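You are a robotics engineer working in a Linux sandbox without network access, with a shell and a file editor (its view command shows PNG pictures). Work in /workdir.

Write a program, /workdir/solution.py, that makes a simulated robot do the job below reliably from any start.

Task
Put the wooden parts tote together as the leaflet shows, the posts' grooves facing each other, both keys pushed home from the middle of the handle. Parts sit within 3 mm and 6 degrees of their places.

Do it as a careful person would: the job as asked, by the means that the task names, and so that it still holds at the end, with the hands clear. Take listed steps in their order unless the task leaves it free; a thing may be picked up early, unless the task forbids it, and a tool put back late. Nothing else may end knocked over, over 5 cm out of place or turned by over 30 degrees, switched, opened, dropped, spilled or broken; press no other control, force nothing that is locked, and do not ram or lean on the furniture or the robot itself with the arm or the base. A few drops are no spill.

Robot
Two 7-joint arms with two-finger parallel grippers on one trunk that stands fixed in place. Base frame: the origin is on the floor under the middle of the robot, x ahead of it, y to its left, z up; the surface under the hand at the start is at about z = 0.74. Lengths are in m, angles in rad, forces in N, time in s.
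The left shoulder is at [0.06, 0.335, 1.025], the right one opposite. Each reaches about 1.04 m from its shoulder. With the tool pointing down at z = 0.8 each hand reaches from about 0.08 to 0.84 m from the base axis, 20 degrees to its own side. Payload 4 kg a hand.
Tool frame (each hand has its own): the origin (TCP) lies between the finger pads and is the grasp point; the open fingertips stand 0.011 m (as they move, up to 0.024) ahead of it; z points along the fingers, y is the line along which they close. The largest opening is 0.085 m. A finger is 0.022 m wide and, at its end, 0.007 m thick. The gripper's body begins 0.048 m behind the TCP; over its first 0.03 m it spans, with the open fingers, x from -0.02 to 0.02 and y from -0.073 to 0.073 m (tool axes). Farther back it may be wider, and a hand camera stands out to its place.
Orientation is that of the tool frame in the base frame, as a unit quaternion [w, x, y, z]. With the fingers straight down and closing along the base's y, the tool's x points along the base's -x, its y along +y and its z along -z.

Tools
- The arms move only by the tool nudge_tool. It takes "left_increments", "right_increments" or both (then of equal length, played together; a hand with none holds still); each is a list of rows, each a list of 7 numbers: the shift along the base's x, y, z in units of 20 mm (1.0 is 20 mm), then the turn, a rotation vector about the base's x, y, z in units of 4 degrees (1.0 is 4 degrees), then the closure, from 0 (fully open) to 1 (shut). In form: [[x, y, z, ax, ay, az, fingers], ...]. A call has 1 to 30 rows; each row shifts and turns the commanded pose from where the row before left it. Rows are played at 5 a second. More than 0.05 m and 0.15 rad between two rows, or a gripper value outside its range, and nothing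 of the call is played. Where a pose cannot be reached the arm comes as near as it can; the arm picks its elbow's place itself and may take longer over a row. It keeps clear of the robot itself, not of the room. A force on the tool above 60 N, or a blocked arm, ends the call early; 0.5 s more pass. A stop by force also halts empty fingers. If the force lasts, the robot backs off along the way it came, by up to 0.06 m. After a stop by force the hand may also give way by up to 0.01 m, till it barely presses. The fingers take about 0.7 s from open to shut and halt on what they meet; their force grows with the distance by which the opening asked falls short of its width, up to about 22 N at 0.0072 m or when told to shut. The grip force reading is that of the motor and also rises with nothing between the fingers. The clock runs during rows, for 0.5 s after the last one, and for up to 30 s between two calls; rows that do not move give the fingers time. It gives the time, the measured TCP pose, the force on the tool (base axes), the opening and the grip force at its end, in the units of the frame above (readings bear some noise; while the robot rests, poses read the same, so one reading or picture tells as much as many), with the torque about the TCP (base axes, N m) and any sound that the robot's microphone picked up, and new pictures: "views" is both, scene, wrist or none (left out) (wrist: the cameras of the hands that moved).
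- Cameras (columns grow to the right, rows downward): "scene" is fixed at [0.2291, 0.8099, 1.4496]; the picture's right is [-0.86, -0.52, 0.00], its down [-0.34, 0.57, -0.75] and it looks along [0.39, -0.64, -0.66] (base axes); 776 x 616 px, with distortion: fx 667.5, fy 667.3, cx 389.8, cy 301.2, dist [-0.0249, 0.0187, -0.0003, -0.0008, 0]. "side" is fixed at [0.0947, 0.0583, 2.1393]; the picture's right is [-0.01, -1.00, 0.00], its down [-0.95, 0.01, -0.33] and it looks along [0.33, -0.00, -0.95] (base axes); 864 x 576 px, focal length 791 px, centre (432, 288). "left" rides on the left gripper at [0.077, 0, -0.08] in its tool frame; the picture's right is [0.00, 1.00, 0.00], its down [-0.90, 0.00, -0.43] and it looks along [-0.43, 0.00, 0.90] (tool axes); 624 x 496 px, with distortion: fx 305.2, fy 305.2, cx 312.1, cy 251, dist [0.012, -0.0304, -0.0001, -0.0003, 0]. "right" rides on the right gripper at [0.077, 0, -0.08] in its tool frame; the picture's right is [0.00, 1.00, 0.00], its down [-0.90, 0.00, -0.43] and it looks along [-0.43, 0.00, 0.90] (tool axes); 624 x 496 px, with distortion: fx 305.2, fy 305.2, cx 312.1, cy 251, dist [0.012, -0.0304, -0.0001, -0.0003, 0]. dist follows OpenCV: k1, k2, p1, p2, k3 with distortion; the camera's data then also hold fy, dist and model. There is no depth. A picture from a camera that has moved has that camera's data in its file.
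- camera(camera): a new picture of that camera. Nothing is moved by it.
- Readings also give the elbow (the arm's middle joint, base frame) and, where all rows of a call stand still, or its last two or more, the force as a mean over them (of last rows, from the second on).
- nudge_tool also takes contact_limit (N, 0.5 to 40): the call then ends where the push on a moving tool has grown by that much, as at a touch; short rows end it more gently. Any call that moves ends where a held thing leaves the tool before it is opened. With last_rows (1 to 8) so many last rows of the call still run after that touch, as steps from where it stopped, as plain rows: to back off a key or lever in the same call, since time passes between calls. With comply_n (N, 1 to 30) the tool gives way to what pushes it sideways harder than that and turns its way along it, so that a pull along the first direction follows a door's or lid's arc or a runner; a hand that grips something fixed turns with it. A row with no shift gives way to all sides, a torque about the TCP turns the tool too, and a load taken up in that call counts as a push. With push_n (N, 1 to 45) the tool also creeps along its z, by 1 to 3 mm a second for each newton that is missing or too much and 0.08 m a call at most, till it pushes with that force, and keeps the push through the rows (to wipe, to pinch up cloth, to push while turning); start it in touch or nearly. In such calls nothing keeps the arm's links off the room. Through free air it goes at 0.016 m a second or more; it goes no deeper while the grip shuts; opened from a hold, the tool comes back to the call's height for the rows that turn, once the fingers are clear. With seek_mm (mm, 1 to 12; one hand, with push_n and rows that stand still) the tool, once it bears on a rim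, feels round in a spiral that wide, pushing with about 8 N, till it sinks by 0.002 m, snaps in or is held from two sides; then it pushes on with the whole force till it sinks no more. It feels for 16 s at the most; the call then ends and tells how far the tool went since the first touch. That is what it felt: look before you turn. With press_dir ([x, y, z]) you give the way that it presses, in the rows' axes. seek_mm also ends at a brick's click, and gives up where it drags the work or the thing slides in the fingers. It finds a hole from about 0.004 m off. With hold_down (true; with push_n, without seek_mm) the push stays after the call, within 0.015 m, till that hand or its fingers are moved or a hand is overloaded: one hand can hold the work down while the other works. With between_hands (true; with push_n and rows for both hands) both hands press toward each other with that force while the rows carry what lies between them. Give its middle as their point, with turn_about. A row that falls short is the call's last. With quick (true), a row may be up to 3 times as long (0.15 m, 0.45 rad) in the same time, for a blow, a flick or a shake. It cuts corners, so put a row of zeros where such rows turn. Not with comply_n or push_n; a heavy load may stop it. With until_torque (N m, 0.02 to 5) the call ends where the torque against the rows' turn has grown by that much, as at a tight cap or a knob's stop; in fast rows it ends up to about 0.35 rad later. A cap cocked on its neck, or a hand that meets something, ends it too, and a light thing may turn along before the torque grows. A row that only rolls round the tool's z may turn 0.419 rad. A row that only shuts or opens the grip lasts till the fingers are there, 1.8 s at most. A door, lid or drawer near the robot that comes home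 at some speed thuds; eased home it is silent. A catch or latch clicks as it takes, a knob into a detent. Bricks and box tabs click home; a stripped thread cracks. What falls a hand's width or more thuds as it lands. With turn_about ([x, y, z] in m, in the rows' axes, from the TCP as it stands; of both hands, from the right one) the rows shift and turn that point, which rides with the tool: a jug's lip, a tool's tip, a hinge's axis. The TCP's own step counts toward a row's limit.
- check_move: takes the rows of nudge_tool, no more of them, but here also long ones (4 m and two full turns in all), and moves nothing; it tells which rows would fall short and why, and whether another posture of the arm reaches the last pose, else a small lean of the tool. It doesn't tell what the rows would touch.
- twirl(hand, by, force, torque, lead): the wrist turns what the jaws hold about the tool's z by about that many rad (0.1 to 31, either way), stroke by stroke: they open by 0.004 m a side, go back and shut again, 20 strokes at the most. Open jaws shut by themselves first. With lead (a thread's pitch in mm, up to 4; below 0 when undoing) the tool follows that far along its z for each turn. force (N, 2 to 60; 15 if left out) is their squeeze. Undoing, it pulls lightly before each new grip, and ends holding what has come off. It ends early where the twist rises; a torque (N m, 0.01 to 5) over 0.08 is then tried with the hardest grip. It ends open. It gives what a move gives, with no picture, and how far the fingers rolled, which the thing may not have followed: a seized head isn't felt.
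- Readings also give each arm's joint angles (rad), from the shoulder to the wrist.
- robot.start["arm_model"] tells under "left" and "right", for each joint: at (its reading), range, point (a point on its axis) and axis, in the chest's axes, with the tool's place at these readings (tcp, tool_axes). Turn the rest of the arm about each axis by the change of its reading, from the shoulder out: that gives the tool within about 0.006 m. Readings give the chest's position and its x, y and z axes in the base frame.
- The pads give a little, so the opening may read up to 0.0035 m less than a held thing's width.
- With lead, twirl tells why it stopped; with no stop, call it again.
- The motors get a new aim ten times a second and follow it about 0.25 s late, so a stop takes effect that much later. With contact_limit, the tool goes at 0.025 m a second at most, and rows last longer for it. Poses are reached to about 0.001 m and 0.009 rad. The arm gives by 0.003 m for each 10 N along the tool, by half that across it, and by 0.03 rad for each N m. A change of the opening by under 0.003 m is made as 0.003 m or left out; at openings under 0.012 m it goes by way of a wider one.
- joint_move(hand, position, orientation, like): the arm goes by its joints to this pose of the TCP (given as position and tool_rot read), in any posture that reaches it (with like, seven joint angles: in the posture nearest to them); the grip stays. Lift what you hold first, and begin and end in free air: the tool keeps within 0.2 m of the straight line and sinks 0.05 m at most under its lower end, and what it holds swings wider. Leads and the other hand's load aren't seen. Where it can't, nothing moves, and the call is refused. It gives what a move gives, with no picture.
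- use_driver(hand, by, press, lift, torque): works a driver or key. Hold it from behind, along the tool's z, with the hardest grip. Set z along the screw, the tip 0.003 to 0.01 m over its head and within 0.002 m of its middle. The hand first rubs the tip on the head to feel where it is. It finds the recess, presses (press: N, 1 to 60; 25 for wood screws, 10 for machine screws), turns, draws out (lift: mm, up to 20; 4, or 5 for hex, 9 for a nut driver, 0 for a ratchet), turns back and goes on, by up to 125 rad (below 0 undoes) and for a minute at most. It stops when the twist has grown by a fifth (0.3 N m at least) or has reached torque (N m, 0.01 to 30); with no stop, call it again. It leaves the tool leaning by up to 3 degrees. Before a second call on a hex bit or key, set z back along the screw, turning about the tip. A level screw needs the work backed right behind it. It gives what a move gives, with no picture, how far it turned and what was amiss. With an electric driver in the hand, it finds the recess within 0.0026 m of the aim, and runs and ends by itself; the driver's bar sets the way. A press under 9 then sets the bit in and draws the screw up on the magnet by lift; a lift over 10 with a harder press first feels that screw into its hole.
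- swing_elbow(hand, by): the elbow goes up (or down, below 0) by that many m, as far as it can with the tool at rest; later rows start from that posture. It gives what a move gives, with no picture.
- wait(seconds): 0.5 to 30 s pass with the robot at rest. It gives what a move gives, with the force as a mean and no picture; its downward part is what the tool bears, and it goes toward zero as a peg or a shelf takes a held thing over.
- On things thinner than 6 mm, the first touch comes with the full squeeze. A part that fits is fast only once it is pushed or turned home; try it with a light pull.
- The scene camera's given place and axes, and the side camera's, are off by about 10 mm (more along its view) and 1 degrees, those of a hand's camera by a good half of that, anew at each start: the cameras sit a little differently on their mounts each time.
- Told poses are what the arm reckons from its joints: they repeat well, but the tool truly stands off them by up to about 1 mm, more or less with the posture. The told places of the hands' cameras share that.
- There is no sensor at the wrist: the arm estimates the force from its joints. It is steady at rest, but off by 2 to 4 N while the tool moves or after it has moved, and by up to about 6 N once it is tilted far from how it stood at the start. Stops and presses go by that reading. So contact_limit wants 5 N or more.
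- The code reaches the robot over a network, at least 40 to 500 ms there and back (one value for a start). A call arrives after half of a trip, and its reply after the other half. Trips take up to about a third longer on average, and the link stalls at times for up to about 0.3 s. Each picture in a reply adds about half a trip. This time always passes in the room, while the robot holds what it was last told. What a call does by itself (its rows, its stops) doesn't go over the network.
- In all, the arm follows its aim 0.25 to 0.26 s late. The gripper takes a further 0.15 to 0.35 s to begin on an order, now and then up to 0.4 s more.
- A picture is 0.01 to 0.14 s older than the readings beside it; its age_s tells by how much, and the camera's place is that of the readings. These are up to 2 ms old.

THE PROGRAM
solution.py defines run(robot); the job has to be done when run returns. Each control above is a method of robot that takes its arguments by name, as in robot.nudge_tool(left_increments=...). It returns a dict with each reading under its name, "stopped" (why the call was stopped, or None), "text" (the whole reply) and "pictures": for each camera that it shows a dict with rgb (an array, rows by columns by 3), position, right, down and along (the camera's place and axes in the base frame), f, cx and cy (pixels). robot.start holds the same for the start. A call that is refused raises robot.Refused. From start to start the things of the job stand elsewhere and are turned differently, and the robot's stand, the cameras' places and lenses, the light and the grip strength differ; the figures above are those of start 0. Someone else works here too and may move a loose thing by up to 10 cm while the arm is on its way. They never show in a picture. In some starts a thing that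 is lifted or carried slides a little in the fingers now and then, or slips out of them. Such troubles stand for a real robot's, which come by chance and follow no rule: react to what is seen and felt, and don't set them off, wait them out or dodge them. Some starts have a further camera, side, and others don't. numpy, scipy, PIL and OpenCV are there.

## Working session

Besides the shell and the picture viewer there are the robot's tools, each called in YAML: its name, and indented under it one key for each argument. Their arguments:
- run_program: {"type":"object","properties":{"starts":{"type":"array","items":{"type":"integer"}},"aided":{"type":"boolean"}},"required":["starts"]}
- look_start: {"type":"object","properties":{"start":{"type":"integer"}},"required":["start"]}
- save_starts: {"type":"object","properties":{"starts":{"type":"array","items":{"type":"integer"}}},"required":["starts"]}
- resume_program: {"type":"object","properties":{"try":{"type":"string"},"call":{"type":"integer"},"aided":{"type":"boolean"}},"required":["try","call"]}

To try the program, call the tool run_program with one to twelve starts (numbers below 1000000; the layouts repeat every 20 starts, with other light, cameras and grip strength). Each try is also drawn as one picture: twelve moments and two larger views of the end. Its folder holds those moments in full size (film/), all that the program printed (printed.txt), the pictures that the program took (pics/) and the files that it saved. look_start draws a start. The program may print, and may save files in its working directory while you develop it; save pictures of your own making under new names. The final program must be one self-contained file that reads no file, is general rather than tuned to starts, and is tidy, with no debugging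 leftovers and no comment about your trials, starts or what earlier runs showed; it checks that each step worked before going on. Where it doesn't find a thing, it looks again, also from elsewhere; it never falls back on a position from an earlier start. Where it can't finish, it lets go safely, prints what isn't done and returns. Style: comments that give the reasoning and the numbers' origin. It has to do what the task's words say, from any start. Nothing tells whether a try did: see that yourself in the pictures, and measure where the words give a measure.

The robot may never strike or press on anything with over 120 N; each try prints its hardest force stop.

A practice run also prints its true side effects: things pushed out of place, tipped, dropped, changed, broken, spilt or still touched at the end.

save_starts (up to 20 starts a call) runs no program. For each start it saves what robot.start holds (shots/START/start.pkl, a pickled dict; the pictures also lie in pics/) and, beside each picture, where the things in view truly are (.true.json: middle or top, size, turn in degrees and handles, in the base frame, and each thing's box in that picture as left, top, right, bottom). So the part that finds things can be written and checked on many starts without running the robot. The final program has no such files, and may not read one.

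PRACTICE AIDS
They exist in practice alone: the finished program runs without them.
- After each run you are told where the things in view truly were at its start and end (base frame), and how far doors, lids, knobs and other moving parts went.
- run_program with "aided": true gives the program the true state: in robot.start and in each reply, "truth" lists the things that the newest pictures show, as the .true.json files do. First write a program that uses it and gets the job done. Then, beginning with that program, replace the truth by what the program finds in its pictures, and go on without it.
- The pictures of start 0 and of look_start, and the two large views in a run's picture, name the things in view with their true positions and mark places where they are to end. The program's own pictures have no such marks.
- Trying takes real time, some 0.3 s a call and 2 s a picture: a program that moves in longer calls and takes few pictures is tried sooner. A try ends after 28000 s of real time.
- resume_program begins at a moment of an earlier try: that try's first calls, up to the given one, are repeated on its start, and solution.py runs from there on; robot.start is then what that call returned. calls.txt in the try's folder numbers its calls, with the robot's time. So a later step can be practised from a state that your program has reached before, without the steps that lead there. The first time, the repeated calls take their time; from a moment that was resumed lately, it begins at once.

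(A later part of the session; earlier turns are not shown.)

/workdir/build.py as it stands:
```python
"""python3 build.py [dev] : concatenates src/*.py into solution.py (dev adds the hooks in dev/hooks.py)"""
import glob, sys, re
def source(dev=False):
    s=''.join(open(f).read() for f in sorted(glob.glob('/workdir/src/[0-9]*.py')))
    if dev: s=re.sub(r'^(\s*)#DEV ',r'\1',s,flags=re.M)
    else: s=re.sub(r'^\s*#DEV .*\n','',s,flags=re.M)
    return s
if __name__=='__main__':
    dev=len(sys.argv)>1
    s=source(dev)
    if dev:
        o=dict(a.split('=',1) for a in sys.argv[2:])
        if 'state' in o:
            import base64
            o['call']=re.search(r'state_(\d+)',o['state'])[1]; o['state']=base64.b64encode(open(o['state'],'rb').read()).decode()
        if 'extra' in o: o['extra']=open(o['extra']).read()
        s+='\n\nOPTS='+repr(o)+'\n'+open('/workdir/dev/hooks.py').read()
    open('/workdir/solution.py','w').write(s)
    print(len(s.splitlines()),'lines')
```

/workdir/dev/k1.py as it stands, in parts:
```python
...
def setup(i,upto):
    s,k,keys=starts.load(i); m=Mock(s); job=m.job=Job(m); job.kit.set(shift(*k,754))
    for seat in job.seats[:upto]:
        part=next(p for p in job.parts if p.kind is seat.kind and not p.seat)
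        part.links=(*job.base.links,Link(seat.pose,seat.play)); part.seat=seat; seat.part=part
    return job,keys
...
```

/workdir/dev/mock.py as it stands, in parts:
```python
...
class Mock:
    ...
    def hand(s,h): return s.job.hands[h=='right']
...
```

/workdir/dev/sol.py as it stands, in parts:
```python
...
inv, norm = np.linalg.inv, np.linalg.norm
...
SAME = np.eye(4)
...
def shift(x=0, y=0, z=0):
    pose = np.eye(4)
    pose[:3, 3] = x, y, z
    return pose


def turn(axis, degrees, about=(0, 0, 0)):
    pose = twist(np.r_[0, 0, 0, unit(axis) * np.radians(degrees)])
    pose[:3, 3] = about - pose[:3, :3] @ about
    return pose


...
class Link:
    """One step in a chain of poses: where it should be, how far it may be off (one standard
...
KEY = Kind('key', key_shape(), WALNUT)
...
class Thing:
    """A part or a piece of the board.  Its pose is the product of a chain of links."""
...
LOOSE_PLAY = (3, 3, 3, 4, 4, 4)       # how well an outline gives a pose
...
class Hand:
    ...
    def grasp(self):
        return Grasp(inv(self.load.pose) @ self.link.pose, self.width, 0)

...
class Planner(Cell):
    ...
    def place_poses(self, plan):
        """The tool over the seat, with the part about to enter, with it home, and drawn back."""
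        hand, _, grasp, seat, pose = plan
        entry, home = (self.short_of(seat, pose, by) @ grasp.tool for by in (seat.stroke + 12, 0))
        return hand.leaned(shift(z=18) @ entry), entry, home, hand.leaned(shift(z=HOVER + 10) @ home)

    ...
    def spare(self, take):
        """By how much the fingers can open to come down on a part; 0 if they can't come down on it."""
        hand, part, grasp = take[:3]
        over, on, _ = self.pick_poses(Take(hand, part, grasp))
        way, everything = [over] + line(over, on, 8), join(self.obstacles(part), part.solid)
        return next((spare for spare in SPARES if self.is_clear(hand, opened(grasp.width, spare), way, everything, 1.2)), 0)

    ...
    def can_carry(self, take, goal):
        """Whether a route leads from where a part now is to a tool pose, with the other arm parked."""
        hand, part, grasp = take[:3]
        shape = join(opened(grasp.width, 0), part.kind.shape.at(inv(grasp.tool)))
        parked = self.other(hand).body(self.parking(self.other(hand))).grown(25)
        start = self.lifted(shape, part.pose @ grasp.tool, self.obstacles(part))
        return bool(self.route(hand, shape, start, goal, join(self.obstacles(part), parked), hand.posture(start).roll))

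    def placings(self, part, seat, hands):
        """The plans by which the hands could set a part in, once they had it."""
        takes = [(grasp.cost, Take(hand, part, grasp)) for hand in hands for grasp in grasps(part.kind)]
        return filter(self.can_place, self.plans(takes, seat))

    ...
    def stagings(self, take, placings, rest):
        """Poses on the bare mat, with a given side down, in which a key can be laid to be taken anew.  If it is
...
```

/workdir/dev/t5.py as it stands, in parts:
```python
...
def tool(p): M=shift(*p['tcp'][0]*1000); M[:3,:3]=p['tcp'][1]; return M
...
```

```bash
cd /workdir; cat src/40_cell.py src/30_arm.py
```

```text
# ---------------------------------------------------------------- the robot at the board

RACK_PLAY = (0.5, 1, 0.1, 0.1, 0.4, 0.4)      # how loosely a rack holds a part
BASE_PLAY = (0.7, 0.7, 0, 0, 0, 0.3)          # the stops leave the base 1 mm each way
ROUTE_MARGIN = 15                             # the arm cuts corners a little, and lags behind its aim
CHEST = box(0, 0, 380, 1000, 600, 1000)       # what is carried is kept this far from the robot's trunk
# Where a loose part may lie: between the table's front edge and the leaflet, and on top of the tote at most.
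TABLE_SPAN = np.array([(-222, -640, -20), (158, 640, 190)])
# From 300 mm a hand's camera takes in some 500 mm.
SWEEP = [(-50, -330, 0), (-50, 330, 0), (-30, 0, 0), (-50, -520, 0), (-50, 520, 0)]


class Cell:
    """The two hands and all that is known of the things on the board."""

    def __init__(self, robot):
        self.robot = robot
        self.hands = [Hand(name, self) for name in ('left', 'right')]
        self.kit = Link(SAME)
        self.base = Thing(BASE, self.kit, Link(SAME, BASE_PLAY))
        self.parts = [Thing(kind, self.kit, Link(shift(x, y, z), RACK_PLAY)) for kind, x, y, z, _ in RACKED]
        self.last_seen = {}
        self.board = [Thing(kind, self.kit) for kind in (GREEN_MAT, RIM, FIXTURES, SURROUNDINGS)] + [self.base]

    @property
    def things(self):
        return self.board + self.parts

    def other(self, hand):
        return self.hands[hand is self.hands[0]]

    def call(self, control, **arguments):
        """Uses one of the robot's controls and takes in its readings.  Returns why it stopped, or None."""
        try:
            reply = getattr(self.robot, control)(**arguments)
        except self.robot.Refused as refusal:
            raise Trouble(f'{control} was refused: {refusal}') from refusal
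        for hand in self.hands:
            hand.read(reply)
        return reply['stopped']

    def check_loads(self):
        for hand in self.hands:
            if hand.load and hand.gap < hand.width - PAD_GIVE:
                part, hand.load = hand.load, None
                self.lose(part)
                raise Trouble(f'the {part.kind.name} slipped out of the fingers')

    def lose(self, part):
        """Forgets a part's pose, all but the neighbourhood."""
        self.parts.remove(part)
        self.last_seen[part.kind] = carry(inv(self.kit.pose) @ part.pose, part.kind.shape.corners.mean((0, 1)))

    def blockers(self):
        """The hands as they hide things from the cameras, a little too large to be on the safe side."""
        return join(*(hand.shape for hand in self.hands)).grown(2)

    def look(self, *hands):
        for hand in hands:
            hand.picture = self.robot.camera(camera=hand.name)['pictures'][hand.name]
        return [View(hand.picture, self.blockers(), hand.link, hand.mount) for hand in hands]

    # ---- getting about

    def obstacles(self, *left_out):
        """All that stands still: the robot's trunk, and the things that no hand holds."""
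        held = [hand.load for hand in self.hands]
        return join(CHEST, *(thing.solid for thing in self.things if thing not in left_out and thing not in held))

    def other_arm(self, hand):
        """The other arm, with room for the distance that the robot itself keeps between its arms."""
        other = self.other(hand)
        return join(other.body().grown(15), *([other.load.solid] if other.load else []))

    def in_hand(self, hand, gap=None):
        shape = hand_shape(round(hand.gap if gap is None else gap))
        return join(shape, hand.load.solid.at(inv(hand.link.pose))) if hand.load else shape

    @staticmethod
    def is_clear(hand, shape, tools, obstacles, margin, arm_margin=10):
        """Whether a shape on the tool keeps a margin (one for all poses, or one each), and the arm its own."""
        margins = np.broadcast_to(margin, len(tools))
        # A coarse pass, from the path's middle outward, finds most collisions early.
        order = sorted(range(len(tools)), key=lambda k: (k % 6 > 0, abs(2 * k - len(tools))))
        return (hand.arm_clearance(tools, obstacles) >= arm_margin
                and all(clearance(shape, tools[k], obstacles, margins[k]) >= margins[k] for k in order))

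    def route(self, hand, shape, start, goal, obstacles, roll):
        """A clear path, or None.  Straight above its ends it may be as tight as the ends themselves are."""
        tight = [clearance(shape, end, obstacles, ROUTE_MARGIN + 2) - 2 for end in (start, goal)]
        arm_margin = min(10, hand.arm_clearance([start, goal], obstacles) - 5)
        for path in routes(hand, start, goal):
            if hand.can_follow(path, roll):
                tools = [tool for a, b in zip(path, path[1:]) for tool in line(a, b, 15, 4)]
                margins = [max(min(ROUTE_MARGIN, *(least + 0.2 * norm((tool - end)[:2, 3]) + 20 * norm((tool - end)[:3, :3])
                                                   for least, end in zip(tight, (start, goal)))), 0.2) for tool in tools]
                if self.is_clear(hand, shape, tools, obstacles, margins, arm_margin):
                    return path[1:]
        return None

    def travel(self, hand, goal, gap=None, onward=()):
        """Takes a hand to a pose through free air.  If the other arm stands in the way, or where the
        hand is to go afterwards, that one is parked first."""
        if gap is not None and abs(gap - hand.gap) > 3:
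            hand.set_gap(gap)
        hand.raise_elbow()
        shape, path = self.in_hand(hand), None
        if self.is_clear(hand, shape, [goal, *onward], self.other_arm(hand), ROUTE_MARGIN):
            path = self.way_to(hand, goal)
        if not path:
            self.park(self.other(hand))
            path = self.way_to(hand, goal)
        self.follow(hand, path)

    def way_to(self, hand, goal):
        obstacles = join(self.obstacles(), self.other_arm(hand))
        return self.route(hand, self.in_hand(hand), hand.tool, goal, obstacles, hand.roll_now())

    @staticmethod
    def lifted(shape, tool, obstacles):
        """The first pose straight above a tool pose at which a shape on it is out of any rack or joint."""
        above = [shift(z=height) @ tool for height in range(0, 121, 6)]
        return next((pose for pose in above if clearance(shape, pose, obstacles, 4) >= 4), above[-1])

    def rise(self, hand):
        tool = self.lifted(self.in_hand(hand), hand.tool, self.obstacles())
        if hand.play(line(hand.tool, tool, 4), contact_limit=20):
            raise Trouble(f'the {hand.name} hand is caught')

    def follow(self, hand, path):
        if not path:
            raise Trouble(f'the {hand.name} hand has no clear way')
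        stopped = hand.move(*path)
        hand.link.slack = np.zeros(6)
        if stopped:
            raise Trouble(stopped)
        if apart(hand.tool, path[-1])[0] > 4 or apart(hand.tool, path[-1])[1] > 2:
            hand.raise_elbow()
            if hand.move(path[-1]) or apart(hand.tool, path[-1])[0] > 4:
                raise Trouble(f'the {hand.name} hand fell short')
        hand.raise_elbow()

    def parking(self, hand):
        """Short of the board's end on the hand's own side, well above the tallest part, the camera outward."""
        side = np.sign(hand.shoulder[1])
        return frame((380, self.kit.pose[1, 3] + 420 * side, TABLE_Z + 330), -X * side, -Z)

    def park(self, hand):
        if apart(hand.tool, self.parking(hand))[0] > 10:
            hand.raise_elbow()
            self.follow(hand, self.way_to(hand, self.parking(hand)))

    def vantages(self, hand, target, distances, elevations, margin=18, keep_free=()):
        """Tool poses, the easiest first, that are in reach, keep clear, and have the camera on a point.
        The point comes 8 degrees above the picture's middle, away from the fingers."""
        tools, bearings = [], []
        for bearing, elevation, distance, roll in itertools.product(range(0, 360, 30), elevations, distances, range(0, 360, 90)):
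            out = carry(turn(Z, bearing) @ turn(Y, -elevation), X)
            camera = frame(target + distance * out, carry(turn(Z, bearing), X), -out) @ turn(Z, roll) @ turn(X, -8)
            tools.append(camera @ inv(hand.mount.pose))
            bearings.append((bearing, elevation))
        strains = hand.strain(np.array(tools))
        obstacles = join(self.obstacles(), self.other_arm(hand), *keep_free)
        served = set()
        for k in np.argsort(strains + 0.002 * norm(np.array(tools)[:, :3, 3] - target, axis=1), kind='stable'):
            if strains[k] < 1.2 and bearings[k] not in served and self.is_clear(
                    hand, self.in_hand(hand), [tools[k]], obstacles, margin):
                served.add(bearings[k])
                yield tools[k]

    def try_travel(self, hand, goals):
        """Goes to the first of the poses that has a clear way with the other arm where it is."""
        hand.raise_elbow()
        for goal in itertools.islice(goals, 6):
            path = self.way_to(hand, goal)
            if path:
                self.follow(hand, path)
                return True
        return False

    # ---- the first look

    def rough_board(self):
        """The board to about 20 mm, from the cameras' stated places; the hands' are the better ones."""
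        for attempt in range(2):
            found = []
            for name in ('left', 'right', 'scene'):
                picture = self.robot.camera(camera=name)['pictures'][name] if attempt else self.robot.start['pictures'][name]
                eye = frame(1000 * np.array(picture['position']), picture['down'], picture['along'])
                found.append(find_board(View(picture, None, Link(eye)), range(-40, 41, 2)))
            # A third of the mat, or 70000 mm2, leaves no doubt.
            pose, area = next((f for f in found if f[1] > 70000), max(found, key=lambda f: f[1]))
            if area > 30000:
                return pose
            for hand in self.hands:
                hand.move(shift(z=100) @ hand.tool)
        raise Trouble('the board was not found')

    def survey(self):
        """Finds the board, and where each camera truly sits on its hand, from views that differ
        as much as may be in their turn; then which way the posts' grooves face."""
        self.kit.set(self.rough_board())
        for hand in self.hands:
            hand.raise_elbow()
        views = []
        for hand in self.hands:
            self.park(self.other(hand))
            side, taken = np.sign(hand.shoulder[1]), []
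            for spot in ((-100, 270 * side, 40), (-40, 150 * side, 20), (-100, 270 * side, 40), (0, 60 * side, 20)):
                goals = list(self.vantages(hand, carry(self.kit.pose, spot), (270, 330), (50, 70), 45))
                goals.sort(key=lambda goal: -min([apart(goal, tool)[1] for tool in taken] + [90])
                           + 20 * hand.strain(goal) + 0.1 * apart(goal, hand.tool)[1])
                if self.try_travel(hand, goals):
                    taken.append(hand.tool)
                    views += self.look(hand)
        self.calibrate(views)
        for post in self.parts:
            if post.kind is POST:
                read_grooves(views, self.things, post)

    def calibrate(self, views):
        # First each view is let loose to find the kit by itself; then the arms' readings are believed again,
        # and what is left over is the cameras' mounts and the kit's place.
        steady = [thing for thing in self.things if thing.kind is not POST]
        for view in views:
            seen, _ = find_board(view, np.degrees(untwist(self.kit.pose)[5]) + np.arange(-4, 5))
            arm = view.links[0]
            arm.set(arm.home, (30, 30, 30, 3, 3, 3))
            arm.slack = untwist(inv(arm.home) @ self.kit.pose @ inv(seen) @ arm.home)
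            fit([view], self.things, (10, 8, 6, 4, 3, 2), links=[arm])
        good = []
        for view in views:
            found, expected = np.sum([support(marks_in([view], self.things), self.things)[t] for t in steady], 0)
            #DEV log('view', round(found), round(expected), view.links[0].slack.round(3))
            if found > 0.6 * expected and found > 100:
                good.append(view)
                view.links[0].play = Link(SAME, ARM_PLAY).play
        if any(sum(view.links[1] is hand.mount for view in good) < 2 for hand in self.hands):
            raise Trouble('the cameras could not be calibrated on the kit')
        self.kit.set(self.kit.pose, (30, 30, 1, 0.05, 0.05, 3))
        fit(good, self.things, (3, 3, 3, 2, 2, 1.5))
        views[:] = good
        #DEV log('kit', untwist(self.kit.pose).round(3), *[(h.name, h.mount.slack[:3].round(2), np.degrees(h.mount.slack[3:]).round(2)) for h in self.hands])
        #DEV log('arm slack', np.array([np.r_[v.links[0].slack[:3], np.degrees(v.links[0].slack[3:])] for v in good]).round(2))
        for link in [self.kit] + [hand.mount for hand in self.hands]:
            link.set(link.pose)
        for hand in self.hands:
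            hand.link.slack = np.zeros(6)

    # ---- finding what lies loose

    def look_round(self, point, size, count):
        """Views of a place on the board from directions as different as may be, for things up to a size."""
        ways, views = [], []
        distances, elevations = ((150, 190), (35, 50, 70)) if size < 50 else ((260, 330), (45, 70))
        for hand in sorted(self.hands, key=lambda hand: (bool(hand.load), norm(hand.shoulder - point))):
            if len(views) < count and not hand.load:
                self.park(self.other(hand))
                if hand.gap < WIDEST - 3:
                    hand.set_gap(WIDEST)
                goals = list(self.vantages(hand, point, distances, elevations, 25 if size < 50 else 60))
                solid = self.obstacles()

                def way(goal):
                    return unit(carry(goal, CAMERA[:3, 3]) - point)

                def merit(goal):
                    novelty = min([np.degrees(norm(way(goal) - other)) for other in ways] + [60])
                    hidden = solid.distance(point + np.outer(np.arange(25, 150, 3), way(goal)), 1).min() < 1
                    return novelty - 60 * hidden - 20 * hand.strain(goal) - 0.1 * apart(goal, hand.tool)[1]
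                while len(views) < count and self.try_travel(hand, sorted(goals, key=merit, reverse=True)):
                    ways.append(way(hand.tool))
                    views += self.look(hand)
        # The arms' readings are a little off, differently in each posture.
        fit(views, self.things, (3, 2), links=[view.links[0] for view in views])
        return views

    def patches(self, kind, views):
        """Points on the table where the views show something of a kind's colour and about its size."""
        usual = norm(skin(kind)[1], axis=1).sum() / 4     # a body's mean outline is a quarter of its surface
        found = [(point, area / usual) for view in views for point, area in Sight(view, self.things).blobs(kind.colour)]
        low, high = TABLE_SPAN
        return [(point, share) for point, share in found
                if 0.12 < share < 4 and all(low < carry(inv(self.kit.pose), point)) and all(carry(inv(self.kit.pose), point) < high)]

    def search(self, kind):
        """Finds a part that isn't where it was, or was never seen.  The cameras go over the whole table,
        the likeliest places first, and each patch that could be the part gets a close look."""
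        size = np.ptp(kind.shape.corners, axis=(0, 1)).max()
        near = self.last_seen.get(kind)
        spots = SWEEP if near is None else [(*np.clip(near, *TABLE_SPAN)[:2], 0)] + sorted(SWEEP, key=lambda spot: norm(spot - near))
        checked = []
        for count, spot in itertools.product((1, 3), carry(self.kit.pose, spots)):
            patches = self.patches(kind, self.look_round(spot, 300, count))
            patches.sort(key=lambda patch: abs(np.log(patch[1])) + norm(patch[0] - spot) / 300)
            #DEV log('  patches', kind.name, [(*(p - self.kit.pose[:3, 3]).round().tolist(), round(float(a), 2)) for p, a in patches])
            for point, _ in patches[:3]:
                if sum(norm(point - other) < 20 + size / 4 for other in checked) < min(count, 2):
                    checked.append(point)
                    views = self.look_round(point, size, 4 if kind is KEY else 3)
                    again = [p for p, _ in self.patches(kind, views) if norm(p - point) < 15 + size / 3]
                    part = again and locate(kind, views, self.things, np.median(again, axis=0), self.kit)
                    if part:
                        part.own.set(part.own.pose, LOOSE_PLAY)
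                        #DEV log('FOUND', kind.name, part.own.pose[:3, 3].round(1), 'up', part.pose[2, :3].round(2), 'heading', round(angle_about(Z, X, part.pose[:3, 1] * (1, 1, 0))))
                        self.parts.append(part)
                        return part
        raise Trouble(f'no {kind.name} was found on the table')


# ---------------------------------------------------------------- the arms

UPPER_ARM, FOREARM, WRIST = 420.8, 314.3, 310     # from the arm model; the last is wrist to TCP
LONGEST = 729                                     # shoulder to wrist, with the elbow still bent by 15 degrees
ARM_PLAY = (0.5, 0.5, 0.5, 0.12, 0.12, 0.12)      # how far the tool truly stands off its reading
GRIP_PLAY = (1, 0.6, 1, 0.4, 1, 0.4)              # the pads fix a part's plane; within it, it is less sure
PAD_MIDDLE = 12                                   # the fingers touch a part around this far behind their tips
PAD_GIVE = 4                                      # the opening may read 3.5 mm less than a held part's width
ROW_MM, ROW_DEGREES = 20, 4                       # the units of nudge_tool's rows
LIMBS = [prism([circle(0, 0, 130)], -60, length + 60) for length in (UPPER_ARM, FOREARM)] + [
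    prism([circle(0, 0, 110)], -50, 90)]


def angle_about(axis, a, b):
    return np.degrees(np.arctan2((np.cross(a, b) * axis).sum(-1), (a * b).sum(-1)))


def wrist_angles(tools, forearm):
    """The wrist's bend and the last joint's roll (0: the camera on the side away from the forearm)."""
    hinge = unit(np.cross(forearm, tools[..., :3, 2]))
    bend = np.degrees(np.arccos(np.clip((unit(forearm) * tools[..., :3, 2]).sum(-1), -1, 1)))
    return hinge, bend, angle_about(tools[..., :3, 2], hinge, -tools[..., :3, 1])


Posture = namedtuple('Posture', 'elbow wrist span twist bend roll')
# The tool's pose in a part's frame, the part's width between the pads, and how much less than the best the hold is liked.
Grasp = namedtuple('Grasp', 'tool width cost')


class Hand:
    """One arm: its readings, its reach, and the calls that move it."""

    def __init__(self, name, cell):
        self.name, self.cell = name, cell
        start = cell.robot.start
        shoulder = np.array(start['arm_model'][name]['point'][1]) @ start['chest axes']
        self.shoulder = 1000 * (shoulder + start['chest position'])
        self.picture = start['pictures'][name]
        self.mount = Link(CAMERA, (6, 6, 6, 0.7, 0.7, 0.7))     # the camera's stated uncertainty
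        self.link, self.load, self.width = Link(SAME), None, 0
        self.read(start)
        self.aim, self.closure = self.tool, 0

    def read(self, reply):
        w, x, y, z = reply[self.name + '_tool_rot']
        self.tool = shift(*1000 * np.array(reply[self.name + '_position']))
        self.tool[:3, :3] = Rotation.from_quat((x, y, z, w)).as_matrix()
        self.elbow = 1000 * np.array(reply[self.name + '_elbow'])
        self.gap = 1000 * reply[self.name + '_finger_gap']
        self.force = np.array(reply[self.name + '_contact_force'])
        # Views keep the link of their moment, so each reading gets a new one.
        slack, self.link = self.link.slack, Link(self.tool, ARM_PLAY)
        self.link.slack = slack
        if self.load:
            self.load.links = (self.link, *self.load.links[1:])

    def reading_for(self, now, then):
        """The tool reading at which something that rides on the tool goes from one pose to another."""
        return then @ inv(now) @ self.tool

    def hold(self, part, grasp):
        """Makes a part ride on the tool.  It can slide and turn about the middle of the pads."""
        pads = shift(z=fingertip(grasp.width) - PAD_MIDDLE)
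        part.links = self.link, Link(pads, GRIP_PLAY), Link(inv(grasp.tool @ pads))
        self.load, self.width = part, grasp.width

    @property
    def grasp(self):
        return Grasp(inv(self.load.pose) @ self.link.pose, self.width, 0)

    @property
    def shape(self):
        return hand_shape(round(self.gap)).at(self.link.pose)

    def body(self, tool=None):
        """The whole arm, as it stands or as it would at a tool pose."""
        tool, elbow = (self.tool, self.elbow) if tool is None else (tool, self.posture(tool).elbow)
        joints = self.shoulder, elbow, carry(tool, -WRIST * Z), tool[:3, 3]
        side = np.cross(joints[2] - joints[0], Z)
        return join(hand_shape(round(self.gap)).at(tool),
                    *(limb.at(frame(a, side, b - a)) for limb, a, b in zip(LIMBS, joints, joints[1:])))

    # ---- reach

    def posture(self, tools):
        """The arm's posture, with the elbow straight up, for one tool pose or an array of them."""
        wrist = tools[..., :3, 3] - WRIST * tools[..., :3, 2]
        span = norm(wrist - self.shoulder, axis=-1, keepdims=True)
        out = (wrist - self.shoulder) / span
        along = (UPPER_ARM ** 2 - FOREARM ** 2 + span ** 2) / (2 * span)
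        level = unit(np.cross(Z, out))
        elbow = self.shoulder + along * out + np.sqrt(np.maximum(UPPER_ARM ** 2 - along ** 2, 0)) * np.cross(out, level)
        hinge, bend, roll = wrist_angles(tools, wrist - elbow)
        return Posture(elbow, wrist, span[..., 0], angle_about(unit(wrist - elbow), level, hinge), bend, roll)

    def strain(self, tools):
        """0 for an easy pose, more toward the limits, and endless beyond them.  The joints end at a bend
        of 117 and a roll of 175 degrees; near a bend of 0 the wrist would have to flip."""
        p = self.posture(tools)
        share = np.stack([(p.span - 680) / (LONGEST - 680), (400 - p.span) / 100, (abs(p.roll) - 120) / 42,
                          (p.bend - 95) / 18, (40 - p.bend) / 20, (abs(p.twist) - 70) / 50], -1).clip(0)
        return np.where(share.max(-1) > 1, np.inf, (share ** 2).sum(-1))

    def leaned(self, tool, longest=LONGEST - 6):
        """The pose itself, or where that is too far, the least tilt of it that brings the wrist in reach."""
        back, home = -tool[:3, 2], self.shoulder - tool[:3, 3]
        allowed = (WRIST ** 2 + home @ home - longest ** 2) / (2 * WRIST * norm(home))
        excess = np.arccos(np.clip(back @ unit(home), -1, 1)) - np.arccos(np.clip(allowed, -1, 1))
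        return turn(np.cross(back, home), np.degrees(excess), tool[:3, 3]) @ tool if excess > 0 else tool

    def roll_now(self):
        return wrist_angles(self.tool, carry(self.tool, -WRIST * Z) - self.elbow)[2]

    def can_follow(self, tools, roll):
        """Whether the arm gets through these poses from the given roll, without winding past its stop.
        It may begin outside the limits, as long as it gets no worse."""
        p = self.posture(np.array(tools))
        rolls = np.unwrap(np.r_[roll, p.roll], period=360)[1:]
        limits = ((p.span, LONGEST), (-p.span, -300), (abs(rolls), 166), (p.bend, 114), (-p.bend, -15), (abs(p.twist), 125))
        return abs(rolls[-1]) < 175 and all(values.max() <= max(limit, values[0] + 3) for values, limit in limits)

    def arm_clearance(self, tools, obstacles):
        """How near the limbs' surfaces come to a shape; they are up to 60 mm thick about their axes."""
        p = self.posture(np.array(tools))
        ends = np.broadcast_to(self.shoulder, p.elbow.shape), p.elbow, p.wrist, p.wrist + 70 * np.array(tools)[:, :3, 2]
        axes = np.concatenate([np.linspace(a, b, 7)[2:] for a, b in zip(ends, ends[1:])]).reshape(-1, 3)
        return obstacles.distance(axes, 100).min() - 60

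    # ---- moving

    def play(self, tools, gap=None, **options):
        """Takes the tool through the poses.  Returns why it was stopped, or None."""
        if gap is not None:
            self.closure = float(np.clip(1 - gap / WIDEST, 0, 1))
        poses = [self.aim]
        for tool in tools:
            poses += line(poses[-1], tool, 36, 8)
        rows = [[*(b[:3, 3] - a[:3, 3]) / ROW_MM, *np.degrees(untwist(b @ inv(a))[3:]) / ROW_DEGREES, self.closure]
                for a, b in zip(poses, poses[1:])]
        stopped = None
        for k in range(0, len(rows), 30):
            stopped = self.cell.call('nudge_tool', **{self.name + '_increments': np.array(rows[k:k + 30]).tolist()}, **options)
            if stopped:
                break
        # The rows go on from the commanded pose, which no reading tells.  The joints stick and slip
        # about it by some 0.3 mm, so it is tracked as a running mean of the readings.
        length, degrees = apart(poses[-1], self.tool)
        lost = stopped or length > 2.5 or degrees > 1 or 'push_n' in options
        self.aim = self.tool if lost else poses[-1] @ twist(0.35 * untwist(inv(poses[-1]) @ self.tool))
        #DEV log('   play', self.name, len(rows), options or '', 'err', (self.tool - poses[-1])[:3, 3].round(1), round(degrees, 2), 'F', self.force, 'gap', round(self.gap, 1), 'swivel', round(self.swivel()), 'roll', round(self.roll_now()), stopped or '', level=2)
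        self.cell.check_loads()
        return stopped

    def move(self, *tools, **options):
        """As play, with a last row at rest, in which the arm catches up."""
        return self.play([*tools, tools[-1]], **options)

    def set_gap(self, gap):
        self.play([self.aim], gap=gap)

    def swivel(self):
        """How far the elbow stands from straight up, in degrees about the line to the wrist."""
        p = self.posture(self.tool)
        out = unit(p.wrist - self.shoulder)
        return angle_about(out, np.cross(out, Z), np.cross(out, self.elbow - self.shoulder))

    def raise_elbow(self):
        """The room's wall is near, and the arm itself doesn't keep clear of it."""
        lift = self.posture(self.tool).elbow[2] - self.elbow[2]
        if abs(self.swivel()) > 22 and lift > 8:
            self.cell.call('swing_elbow', hand=self.name, by=float(lift) / 1000)
            self.aim = self.tool
            #DEV log('   raised elbow', self.name, round(lift), 'swivel', round(self.swivel()), level=2)


def turnings(start, goal):
    """Ways from one orientation to another, each as its angle and a function of the progress: spinning
    about the vertical or about the tool, the short or the long way round."""
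    a, b = Rotation.from_matrix(start[:3, :3]), Rotation.from_matrix(goal[:3, :3])
    about_z = Rotation.from_rotvec
    for upright in (True, False):
        x, y, z, w = (b * a.inv() if upright else a.inv() * b).as_quat(canonical=True)
        short = 2 * np.arctan2(z, w)
        for spin in (short, short - np.copysign(2 * np.pi, short)):
            rest = (about_z(-spin * Z) * b * a.inv() if upright else a.inv() * b * about_z(-spin * Z)).as_rotvec()

            def at(t, upright=upright, spin=spin, rest=rest):
                spun, tilted = about_z(np.outer(t, spin * Z)), Rotation.from_rotvec(np.outer(t, rest))
                return (spun * tilted * a if upright else a * tilted * spun).as_matrix()
            yield np.degrees(np.hypot(spin, norm(rest))), at


def routes(hand, start, goal):
    """Paths to try, the plainest first: up, across while turning, and down; then the same by way of a
    point nearer the shoulder or to either side."""
    top = max(start[2, 3], goal[2, 3])
    middle = (start[:3, 3] + goal[:3, 3]) / 2
    inward = unit((hand.shoulder - middle) * (1, 1, 0))
    detours = [0 * X, 120 * inward, 240 * inward, 140 * np.cross(Z, inward), -140 * np.cross(Z, inward), -120 * inward]
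    longest = max(LONGEST - 12, *hand.posture(np.array([start, goal])).span)
    for detour, rise in itertools.product(detours, (None, 0, 40, 80, 130, 190, 260)):
        a, b = (start, goal) if rise is None else (shift(z=top + rise - pose[2, 3]) @ pose for pose in (start, goal))
        corners = np.array([a[:3, 3], (a[:3, 3] + b[:3, 3]) / 2 + detour, b[:3, 3]])
        for degrees, orientation in turnings(start, goal):
            n = int(max(norm(np.diff(corners, axis=0), axis=1).sum() / 28, degrees / 7)) + 2
            t = np.linspace(0, 1, n)
            across = np.tile(SAME, (n, 1, 1))
            across[:, :3, :3] = orientation(t)
            across[:, :3, 3] = np.transpose([np.interp(t, (0, 0.5, 1), c) for c in corners.T])
            path = [start] + line(start, a)[:-1] + list(across) + line(b, goal)
            yield [hand.leaned(tool, longest) for tool in path]
```

```bash
cd /workdir; cat src/25_loose.py src/10_kit.py
```

```text
def groove_signs(view, things, post):
    """For a post's sides +x, +y, -x and -y: how much the view speaks for a groove (above 0) or against.
    A groove shows as a dark stripe down the side's middle, and as a notch in the shoulder."""
    spots = np.array([(10.9, 0, z) for z in range(6, 92, 5)] + [(8.2, y, POST_TOP) for y in (-1, -0.3, 0.3, 1)])
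    normals = np.where(spots[:, 2:] < POST_TOP, X, Z)
    scene, signs = view.scene(things)[0], np.zeros(4)
    for side in range(4):
        pose = inv(view.pose) @ post.pose @ turn(Z, 90 * side)
        points = carry(pose, spots[:, None] + np.outer((0, 7.3, -7.3), Y))
        pixels = view.project(points)
        depth = cast(scene, (points / points[..., 2:]).reshape(-1, 3))[0].reshape(-1, 3)
        usable = (((depth > points[..., 2] - 1) & view.shows(pixels)).all(1) & (norm(pixels[:, 1] - pixels[:, 2], axis=1) > 9)
                  & ((normals @ pose[:3, :3].T * unit(points[:, 0])).sum(1) < -0.3))
        shade = np.log(sample(view.rgb, pixels).mean(2) + 10)
        # Light that falls off across the side leaves the middle between its flanks; the grain is under 0.1.
        contrast = abs(shade[:, 0] - np.median(shade, axis=1))
        signs[side] = np.clip(contrast / 0.1 - 1, -1, 1)[usable].sum()
    return signs


def read_grooves(views, things, post):
    """Turns a post's model to the quarter that all views of it so far speak for.  Returns whether it had to."""
    signs = post.grooves + sum(groove_signs(view, things, post) for view in views)
    quarter = np.argmax(signs + np.roll(signs, -1))
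    post.grooves = np.roll(signs, -quarter)
    #DEV log('  grooves', post.grooves.round(), quarter, level=2)
    if quarter:
        post.own.home, post.own.slack = post.own.pose @ turn(Z, 90 * quarter), np.zeros(6)
    return bool(quarter)


# ---------------------------------------------------------------- things that lie loose

STRIDE = 2                            # px between the samples of a picture
LOOSE_PLAY = (3, 3, 3, 4, 4, 4)       # how well an outline gives a pose


class Sight:
    """What a view shows beyond the things that are known."""

    def __init__(self, view, things):
        self.view = view
        seen = view.colours[::STRIDE, ::STRIDE]
        rays = view.rays(STRIDE * np.argwhere(np.ones_like(seen))[:, ::-1])
        scene, owners = view.scene(things)
        depth, block, _ = map(np.concatenate, zip(*(cast(scene, some) for some in np.array_split(rays, 16))))
        self.depth, owner = depth.reshape(seen.shape), owners[block].reshape(seen.shape)
        self.behind = carry(view.pose, rays * depth[:, None]).reshape(*seen.shape, 3)
        known = np.array([thing.kind.colour for thing in things] + [UNKNOWN, UNKNOWN])[owner]
        telling = (owner < len(things)) & (view.rgb[::STRIDE, ::STRIDE].max(2) > 30)
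        self.news = np.where(telling & (seen != known), seen, UNKNOWN)
        # For each colour of part: 1 where it shows though nothing known has it, and -1 where the known shows.
        # Walnut that blurs into the mat passes for pale wood, and pale wood in deep shade for walnut.
        self.evidence = np.zeros((3, *seen.shape), np.float32)
        for colour in (PALE, WALNUT, BLUE):
            akin = (seen <= WALNUT) & (colour <= WALNUT)
            layer = np.select([self.news == colour, seen == colour, (seen == known) | (seen == MAT), akin], [1, 0.2, -1, 0.7], 0)
            self.evidence[colour] = cv2.GaussianBlur(np.float32(layer * telling), (0, 0), 0.6)

    def blobs(self, colour):
        """Patches of a colour that nothing known accounts for: the point behind each, and its area in mm2."""
        mask = cv2.morphologyEx(np.uint8(self.news == colour), cv2.MORPH_OPEN, np.ones((3, 3), np.uint8))
        count, labels = cv2.connectedComponents(mask)
        areas = (self.depth * STRIDE / self.view.focal[0]) ** 2
        return [(np.median(self.behind[labels == k], axis=0), areas[labels == k].sum()) for k in range(1, count)]


@functools.cache
def skin(kind):
    """500 points spread over a part's surface, their normals times the area that each stands for, and their colours."""
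    low, high = kind.shape.corners.min((0, 1)), kind.shape.corners.max((0, 1))
    counts = np.ceil((high - low) / 2).astype(int)
    size = (high - low) / counts
    cells = low + size * (np.argwhere(np.ones(counts)) + 0.5)
    inside = np.pad(kind.shape.distance(cells, 1).reshape(counts) <= 0, 1).astype(int)
    points, normals = [], []
    for k, axis in enumerate(np.eye(3)):
        step = np.diff(inside, axis=k)
        points += list(low + size * (np.argwhere(step) - 0.5 + axis / 2))
        normals += list(np.outer(-step[step != 0], axis) * size.prod() / size[k])
    chosen = np.random.default_rng(0).permutation(len(points))[:500]
    share, points = len(points) / len(chosen), np.array(points)[chosen]
    dowel = (points[:, 2] > POST_TOP + 2) & (kind is POST)
    return points, np.array(normals)[chosen] * share, np.where(dowel, PALE, kind.colour)


def likeness(kind, sights, poses, every=1):
    """For each pose: the area of the part's outline that the sights bear out, less what they deny; and its whole area."""
    points, normals, colours = (values[::every] for values in skin(kind))
    score, whole = np.zeros((2, len(poses)))
    for sight in sights:
        seen = inv(sight.view.pose) @ poses
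        spots = points @ seen[:, :3, :3].swapaxes(1, 2) + seen[:, None, :3, 3]
        areas = -every * ((normals @ seen[:, :3, :3].swapaxes(1, 2)) * unit(spots)).sum(2).clip(None, 0)
        pixels = sight.view.project(spots)
        u, v = np.moveaxis(np.rint(pixels.clip(0, sight.view.size - STRIDE) / STRIDE).astype(int), -1, 0)
        areas *= sight.view.shows(pixels) & (spots[..., 2] < sight.depth[v, u] + 2)
        score += (areas * sight.evidence[colours, v, u]).sum(1)
        whole += areas.sum(1)
    return score, whole


def resting_turns():
    """Each of a block's six faces downward, the underside first."""
    return [SAME, turn(X, 90), turn(Y, 90), turn(Y, -90), turn(X, -90), turn(X, 180)]


def outline_poses(kind, sights, solid, near):
    """Poses at which a part's outline fills a patch near a point, without sinking into the solid.  For each
    face that may lie downward, and for leaning poses, a family of guesses is shaken ever more gently;
    each keeps what improves it, and the worst drop out.  The families' winners come back, the best first."""
    random = np.random.default_rng(0)
    corners = kind.shape.corners.reshape(-1, 3)
    middle, length = (corners.min(0) + corners.max(0)) / 2, np.ptp(corners, axis=0).max()
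    probes = skin(kind)[0][:24]
    guesses = [turn(Z, yaw) @ rest for rest in resting_turns() for yaw in range(0, 360, 20)]
    guesses += [twist(np.r_[0, 0, 0, v]) for v in Rotation.random(36, random).as_rotvec()]
    poses = np.array([shift(*near + Z * (1 - carry(guess, corners - middle)[:, 2].min())) @ guess for guess in guesses])
    families, tries = len(poses) // 18, 24
    for k, spread in enumerate(np.geomspace(0.2, 0.008, 24)):
        # At first a guess keeps its face down.
        moves = random.normal(size=(len(poses) * tries, 6)) * spread * (length, length, length / 2, 1, 1, 1)
        moves *= random.random(moves.shape) < (0.9, 0.9, *[0.4 * (k > 3)] * 3, 0.6)
        moves[::tries] = 0
        shaken = np.repeat(poses, tries, 0)
        shaken[:, :3, :3] = Rotation.from_rotvec(moves[:, 3:]).as_matrix() @ shaken[:, :3, :3]
        shaken[:, :3, 3] += moves[:, :3]
        placed = shaken @ shift(*-middle)
        score, whole = likeness(kind, sights, placed, 4 if k < 10 else 2)
        sunk = -solid.distance((probes @ placed[:, :3, :3].swapaxes(1, 2) + placed[:, None, :3, 3]).reshape(-1, 3), 0)
        score = (score - 0.5 * whole.mean() * sunk.reshape(len(placed), -1).mean(1)).reshape(-1, tries)
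        size = len(poses) // families
        best = (np.argsort(-score.max(1).reshape(families, size))[:, :max(2, size - 1 - (size > 8))]
                + size * np.arange(families)[:, None]).ravel()
        poses, scores = shaken[tries * best + score[best].argmax(1)], score[best].max(1)
    return [poses[k] @ shift(*-middle) for k in np.argsort(-scores) if scores[k] > 0.7 * scores.max()]


def locate(kind, views, things, near, anchor):
    """A part of a kind that lies near a point, as a Thing on the anchor link, or None.  Its outline
    gives a few poses; each is fitted to the edges, and judged by outline and edges together."""
    #DEV record_fit(views, things, (kind, near), 'locate')
    sights = [Sight(view, things) for view in views]
    tried, best = [], (0, None)
    for pose in outline_poses(kind, sights, join(*(thing.solid for thing in things)), near):
        if kind in (SIDE, RAIL, HANDLE) and pose[2, 2] < 0:
            # These are the same either side up.
            pose = pose @ turn(Y, 180, kind.shape.corners.mean((0, 1)))
        if not any(length < 3 and degrees < 8 for length, degrees in (apart(pose, other) for other in tried)):
            tried.append(pose)
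            part = Thing(kind, anchor, Link(inv(anchor.pose) @ pose, LOOSE_PLAY))
            fit(views, things + [part], (5, 4), only=part)
            if kind is POST:
                read_grooves(views, things + [part], part)
            found, expected = fit(views, things + [part], (3, 2, 2, 1.5), only=part)[part]
            (score,), (whole,) = likeness(kind, sights, part.pose[None])
            #DEV log('    candidate', (inv(anchor.pose) @ part.pose)[:3, 3].round(1), 'up', part.pose[2, :3].round(2), 'heading', round(angle_about(Z, X, part.pose[:3, 1] * (1, 1, 0))), 'edges', round(found), round(expected), 'outline', round(score), round(whole), level=2)
            if found > 0.55 * expected > 10 and score > 0.35 * whole:
                best = max(best, (score * found / expected, part), key=lambda entry: entry[0])
    return best[1]


# ---------------------------------------------------------------- the kit
# All sizes are measured on the kit.  A part's origin is the middle of its underside and its
# length runs along y.  The kit's origin is on the mat, under the middle of the tote's base,
# with x away from the robot.

PALE, WALNUT, BLUE, MAT, UNKNOWN = range(5)
TABLE_Z = 740
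BOARD = 14            # the thickness of the board that the kit is laid out on
FLOOR = 18            # the top of the base
CORNER = (60, 105)    # the posts' places on the base
POST_TOP = 94         # a post's shoulder; its dowel stands 13 mm higher
SIGNS = (1, -1)


def base_shape():
    sockets = [rectangle(i * CORNER[0], j * CORNER[1], 22.5, 22.5) for i in SIGNS for j in SIGNS]
    groove = rectangle(0, 0, 6.6, 184.7)
    outline = rectangle(0, 0, 164, 254)
    edges = join(prism([outline], 0, FLOOR), prism(sockets, 4, FLOOR), prism([groove], 11.5, FLOOR)).edges
    solid = join(prism([outline, groove] + sockets, 0, FLOOR), prism([outline], 0, 4), prism([groove], 0, 11.5))
    return solid.with_edges(edges)


def post_shape():
    """The grooves face +x and +y."""
    s, g, d = 10.9, 3.65, 4.6
    outline = [(-s, -s), (s, -s), (s, -g), (d, -g), (d, g), (s, g), (s, s), (g, s), (g, d), (-g, d), (-g, s), (-s, s)]
    return join(prism([outline], 0, POST_TOP), prism([circle(0, 0, 8)], POST_TOP, 107).with_edges())


def long_divider_shape():
    slots = [(y + u, z) for y in (51, 0, -51)
             for u, z in ((4.8, 65.9), (3.5, 63.2), (3.5, 35.5), (-3.5, 35.5), (-3.5, 63.2), (-4.8, 65.9))]
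    end = [(92, 0), (92, 6.5), (101.4, 6.5), (101.4, 65.9)]
    return sheet([end + slots + [(-u, v) for u, v in end[::-1]]], 5.8)


def rail_shape():
    bar = box(0, 0, 21.8, 236, 0, 8.9)
    rims = [prism([circle(0, j * CORNER[1], 9.1, 12)], 0, 8.9).edges[1::3] for j in SIGNS]
    return bar.with_edges(np.concatenate([bar.edges] + rims))


def key_shape():
    """The shank points along +y, flush with the underside; the origin is under the head's face."""
    return join(box(0, -6.3, 15.7, 12.6, 0, 15.8), box(0, 12.6, 7.6, 25.2, 0, 7.6))


Kind = namedtuple('Kind', 'name shape colour')
BASE = Kind('base', base_shape(), PALE)
POST = Kind('post', post_shape(), WALNUT)
LONG = Kind('long divider', long_divider_shape(), PALE)
END = Kind('end panel', sheet([mirrored([(54.4, 0), (54.4, 78.8), (45.1, 78.8), (19, 138), (10.9, 138),
                                         (10.9, 166.9), (9.5, 169.9)]), rectangle(0, 154.5, 9.4, 10.2)], 5.8), PALE)
SIDE = Kind('side panel', sheet([rectangle(0, 39.4, 198.8, 78.8)], 5.8), BLUE)
SHORT = Kind('short divider', sheet([mirrored([(3.6, 31), (3.6, 2.7), (4.9, 0), (56.3, 0), (56.3, 59.5)])], 5.8), PALE)
RAIL = Kind('top rail', rail_shape(), WALNUT)
HANDLE = Kind('handle', prism([rectangle(0, 0, 36, 264)] + [rectangle(0, j * CORNER[1], 23, 7.1) for j in SIGNS], 0, 12), PALE)
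KEY = Kind('key', key_shape(), WALNUT)

# Where the board's racks hold the parts: x, y and z, and for a panel how far from its middle
# the two pairs of blocks stand that keep it upright.
RACKED = [(POST, -130, -190 - 60 * i, 0, None) for i in range(4)] + [
    (LONG, 100, 285, 0, 70), (END, 100, -205, 0, 35), (END, 100, -345, 0, 35),
    (SIDE, 45, 285, 0, 70), (SIDE, -10, 285, 0, 70),
    (SHORT, 35, -205, 0, 35), (SHORT, 35, -345, 0, 35), (SHORT, -30, -205, 0, 35),
    (RAIL, -80, 285, 8, None), (RAIL, -140, 285, 8, None), (HANDLE, -155, 0, 8, None)]


def fixture_shape():
    """All the pale wood that is fixed to the board: stops, bearers, blocks and the posts' rack."""
    stops = [box(i * 88, j * 76.2, 9.7, 39.7, 0, 7.8) for i in SIGNS for j in SIGNS]
    stops += [box(0, j * 133, 39.7, 9.7, 0, 7.8) for j in SIGNS]
    bearers = [box(x, y + j * 70, length, 7.7, 0, 7.8)
               for x, y, length in ((-155, 0, 49.7), (-110, 285, 99.5)) for j in SIGNS]
    blocks = [box(x + i * 8.5, y + j * spread, 10, 15.5, 0, 13.6)
              for _, x, y, _, spread in RACKED if spread for i in SIGNS for j in SIGNS]
    holes = [rectangle(x, y, 24, 24) for kind, x, y, _, _ in RACKED if kind is POST]
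    return join(*stops, *bearers, *blocks, prism([rectangle(-130, -280, 40, 220)] + holes, 0, 10))


FIXTURES = Kind('fixtures', fixture_shape(), PALE)
# The mat's own rim is too close to the board's for its edges to be told apart.
GREEN_MAT = Kind('mat', box(-23.6, 0, 343, 814, -BOARD, 0).with_edges(), MAT)
RIM = Kind('board', box(-23.6, 0, 349, 820, -BOARD, -0.5).with_edges(), PALE)

# What the arms keep out of besides the kit: the table, the wall beyond the board's right end,
# and the leaflet, which leans back from the board's far edge.
ROOM = join(box(300, 0, 1200, 2400, -200, -BOARD), box(0, -770, 2000, 200, -200, 1200),
            prism([[(150, -BOARD), (450, -BOARD), (450, 280), (280, 280)]], -600, 600).at(turn(X, 90))).with_edges()
SURROUNDINGS = Kind('room', ROOM, UNKNOWN)


class Thing:
    """A part or a piece of the board.  Its pose is the product of a chain of links."""

    def __init__(self, kind, *links):
        self.kind, self.links = kind, links
        self.seat = None
        self.grooves = np.zeros(4)

    @property
    def pose(self):
        return chained(self.links)

    @property
    def solid(self):
        return self.kind.shape.at(self.pose)

    @property
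    def own(self):
        """The link that moves this thing alone."""
        return [link for link in self.links if link.play.any()][-1]


# ---------------------------------------------------------------- the hands' shape

WIDEST = 85.2
PAD_LENGTH, PAD_WIDTH = 37.5, 22
# The camera's nominal place in the tool's frame; its z looks ahead, x is the picture's right.
CAMERA = frame((77, 0, -80), np.array([-0.903, 0, -0.431]), np.array([-0.431, 0, 0.903]))


def fingertip(gap):
    """How far the tips stand ahead of the TCP: they swing on 57 mm links, from 11 to 24 mm."""
    return np.sqrt(57.15 ** 2 - (gap / 2 - 5) ** 2) - 32.9


@functools.cache
def hand_shape(gap):
    """The gripper, its camera and the wrist's end, in the tool's frame, for an opening in whole mm."""
    g, tip = gap / 2, fingertip(gap)
    knuckle = np.array([58, -66]) + np.array([8, -22]) * gap / WIDEST
    pad = [(g, tip), (g + 7.5, tip), (g + 9, tip - 22), (g + 14, tip - PAD_LENGTH), (g, tip - PAD_LENGTH)]
    follower = [(g + 1, tip - PAD_LENGTH), (g + 14, tip - 34), (g + 31, tip - 44), (g + 31, tip - 54), (g + 1, tip - 51)]
    inner = [(g + 1, tip - 44), (g + 14, tip - 50), (21, -96), (6, -90)]
    outer = [(g + 22, tip - 52), (g + 32, tip - 46), knuckle + (6, 3), knuckle + (4, -8), (30, -104), (30, -88), knuckle - (9, 0)]
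    finger = join(sheet([pad], PAD_WIDTH), sheet([follower], 28), sheet([inner], 39), sheet([[tuple(p) for p in outer]], 16))
    return join(finger, finger.at(turn(Z, 180)), box(0, 0, 40, 44, -84, -52), prism([circle(0, 0, 80)], -142, -82),
                box(65, 0, 62, 30, -122, -82), box(-42, 0, 24, 26, -120, -82),
                prism([circle(0, 0, 94)], -230, -142), box(55, 0, 70, 94, -185, -140)).with_edges()
```

```bash
cd /workdir; python3 build.py dev; cd dev; cat > k2.py <<'E'
import sys; a=sys.argv[1:]; sys.argv=['x']
from k1 import *
i,n=map(int,a[:2])
job,keys=setup(i,15); k=keys[n]
c=np.array(k['centre'])*1000
pose=shift(*c)@turn(Z,k['yaw']-90)@turn(Y,k['tilt'])@shift(0,-6.3,-7.9)
part=Thing(KEY,job.kit,Link(inv(job.kit.pose)@pose,LOOSE_PLAY)); job.parts.append(part)
print(c,job.kit.pose[:3,3])
for seat in job.seats[15:]:
    takes=job.takes([part]); good=[t for _,t in takes if job.spare(t)]
    pl=list(job.placings(part,seat,job.hands))
    print('takes',len(takes),len(good),'placings',[(p.hand.name,p.grasp.tool[:3,2].round(2).tolist(),p.grasp.tool[0,1].round(),job.can_carry(p,job.place_poses(p)[0])) for p in pl])
    print([(t.hand.name,t.grasp.width,t.grasp.tool[:3,2].round(2).tolist()) for t in good[:10]])
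    for t in good[:3]:
        print(len(list(job.stagings(t,pl,SAME))))
E
python3 k2.py 10 0; python3 k2.py 14 0
```

```text
2002 lines
[ 586. -345.  762.] [615. -30. 754.]
takes 91 77 placings [('left', [0.0, 0.0, -1.0], np.float64(1.0), True), ('right', [0.0, 0.0, -1.0], np.float64(1.0), True)]
[('right', 15.7, [0.0, 0.0, -1.0]), ('right', 15.7, [0.0, -0.21, -0.98]), ('right', 15.7, [0.0, -0.41, -0.91]), ('right', 15.7, [0.0, 0.0, -1.0]), ('right', 15.7, [0.0, 0.0, -1.0]), ('right', 15.7, [0.0, -0.21, -0.98]), ('right', 7.6, [0.0, 0.0, -1.0]), ('right', 15.7, [0.0, -0.21, -0.98]), ('right', 12.6, [0.0, 0.0, -1.0]), ('right', 12.6, [0.0, 0.0, -1.0])]
12
4
5
takes 91 77 placings []
[('right', 15.7, [0.0, 0.0, -1.0]), ('right', 15.7, [0.0, -0.21, -0.98]), ('right', 15.7, [0.0, -0.41, -0.91]), ('right', 15.7, [0.0, 0.0, -1.0]), ('right', 15.7, [0.0, 0.0, -1.0]), ('right', 15.7, [0.0, -0.21, -0.98]), ('right', 7.6, [0.0, 0.0, -1.0]), ('right', 15.7, [0.0, -0.21, -0.98]), ('right', 12.6, [0.0, 0.0, -1.0]), ('right', 12.6, [0.0, 0.0, -1.0])]
[ 339. -241.  762.] [515.  20. 754.]
takes 110 85 placings [('left', [0.0, 0.0, -1.0], np.float64(1.0), False), ('right', [0.0, 0.0, -1.0], np.float64(1.0), True)]
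[('right', 15.7, [0.0, -0.41, -0.91]), ('right', 15.7, [0.0, -0.21, -0.98]), ('right', 15.7, [0.0, -0.57, -0.82]), ('left', 15.7, [0.0, 0.0, -1.0]), ('left', 15.7, [0.0, 0.0, -1.0]), ('left', 15.7, [0.0, 0.21, -0.98]), ('left', 15.7, [0.0, -0.21, -0.98]), ('left', 15.7, [0.0, -0.21, -0.98]), ('right', 15.7, [-0.0, -0.41, -0.91]), ('right', 15.7, [-0.0, -0.21, -0.98])]
4
3
2
takes 110 85 placings []
[('right', 15.7, [0.0, -0.41, -0.91]), ('right', 15.7, [0.0, -0.21, -0.98]), ('right', 15.7, [0.0, -0.57, -0.82]), ('left', 15.7, [0.0, 0.0, -1.0]), ('left', 15.7, [0.0, 0.0, -1.0]), ('left', 15.7, [0.0, 0.21, -0.98]), ('left', 15.7, [0.0, -0.21, -0.98]), ('left', 15.7, [0.0, -0.21, -0.98]), ('right', 15.7, [-0.0, -0.41, -0.91]), ('right', 15.7, [-0.0, -0.21, -0.98])]Traceback (most recent call last):
  File "/workdir/dev/k2.py", line 15, in <module>
    print(len(list(job.stagings(t,pl,SAME))))
              ~~~~^^^^^^^^^^^^^^^^^^^^^^^^^
  File "/workdir/dev/sol.py", line 1596, in stagings
    costs = strains(hand, grasp.tool) + (onward.min(0) if rest is SAME else strains(hand, inv(rest) @ turn(X, 180)))
                                         ~~~~~~~~~~^^^
    return umr_minimum(a, axis, None, out, keepdims, initial, where)
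ValueError: zero-size array to reduction operation minimum which has no identity
Traceback (most recent call last):
  File "/workdir/dev/k2.py", line 15, in <module>
    print(len(list(job.stagings(t,pl,SAME))))
              ~~~~^^^^^^^^^^^^^^^^^^^^^^^^^
  File "/workdir/dev/sol.py", line 1596, in stagings
    costs = strains(hand, grasp.tool) + (onward.min(0) if rest is SAME else strains(hand, inv(rest) @ turn(X, 180)))
                                         ~~~~~~~~~~^^^
ValueError: zero-size array to reduction operation minimum which has no identity
```

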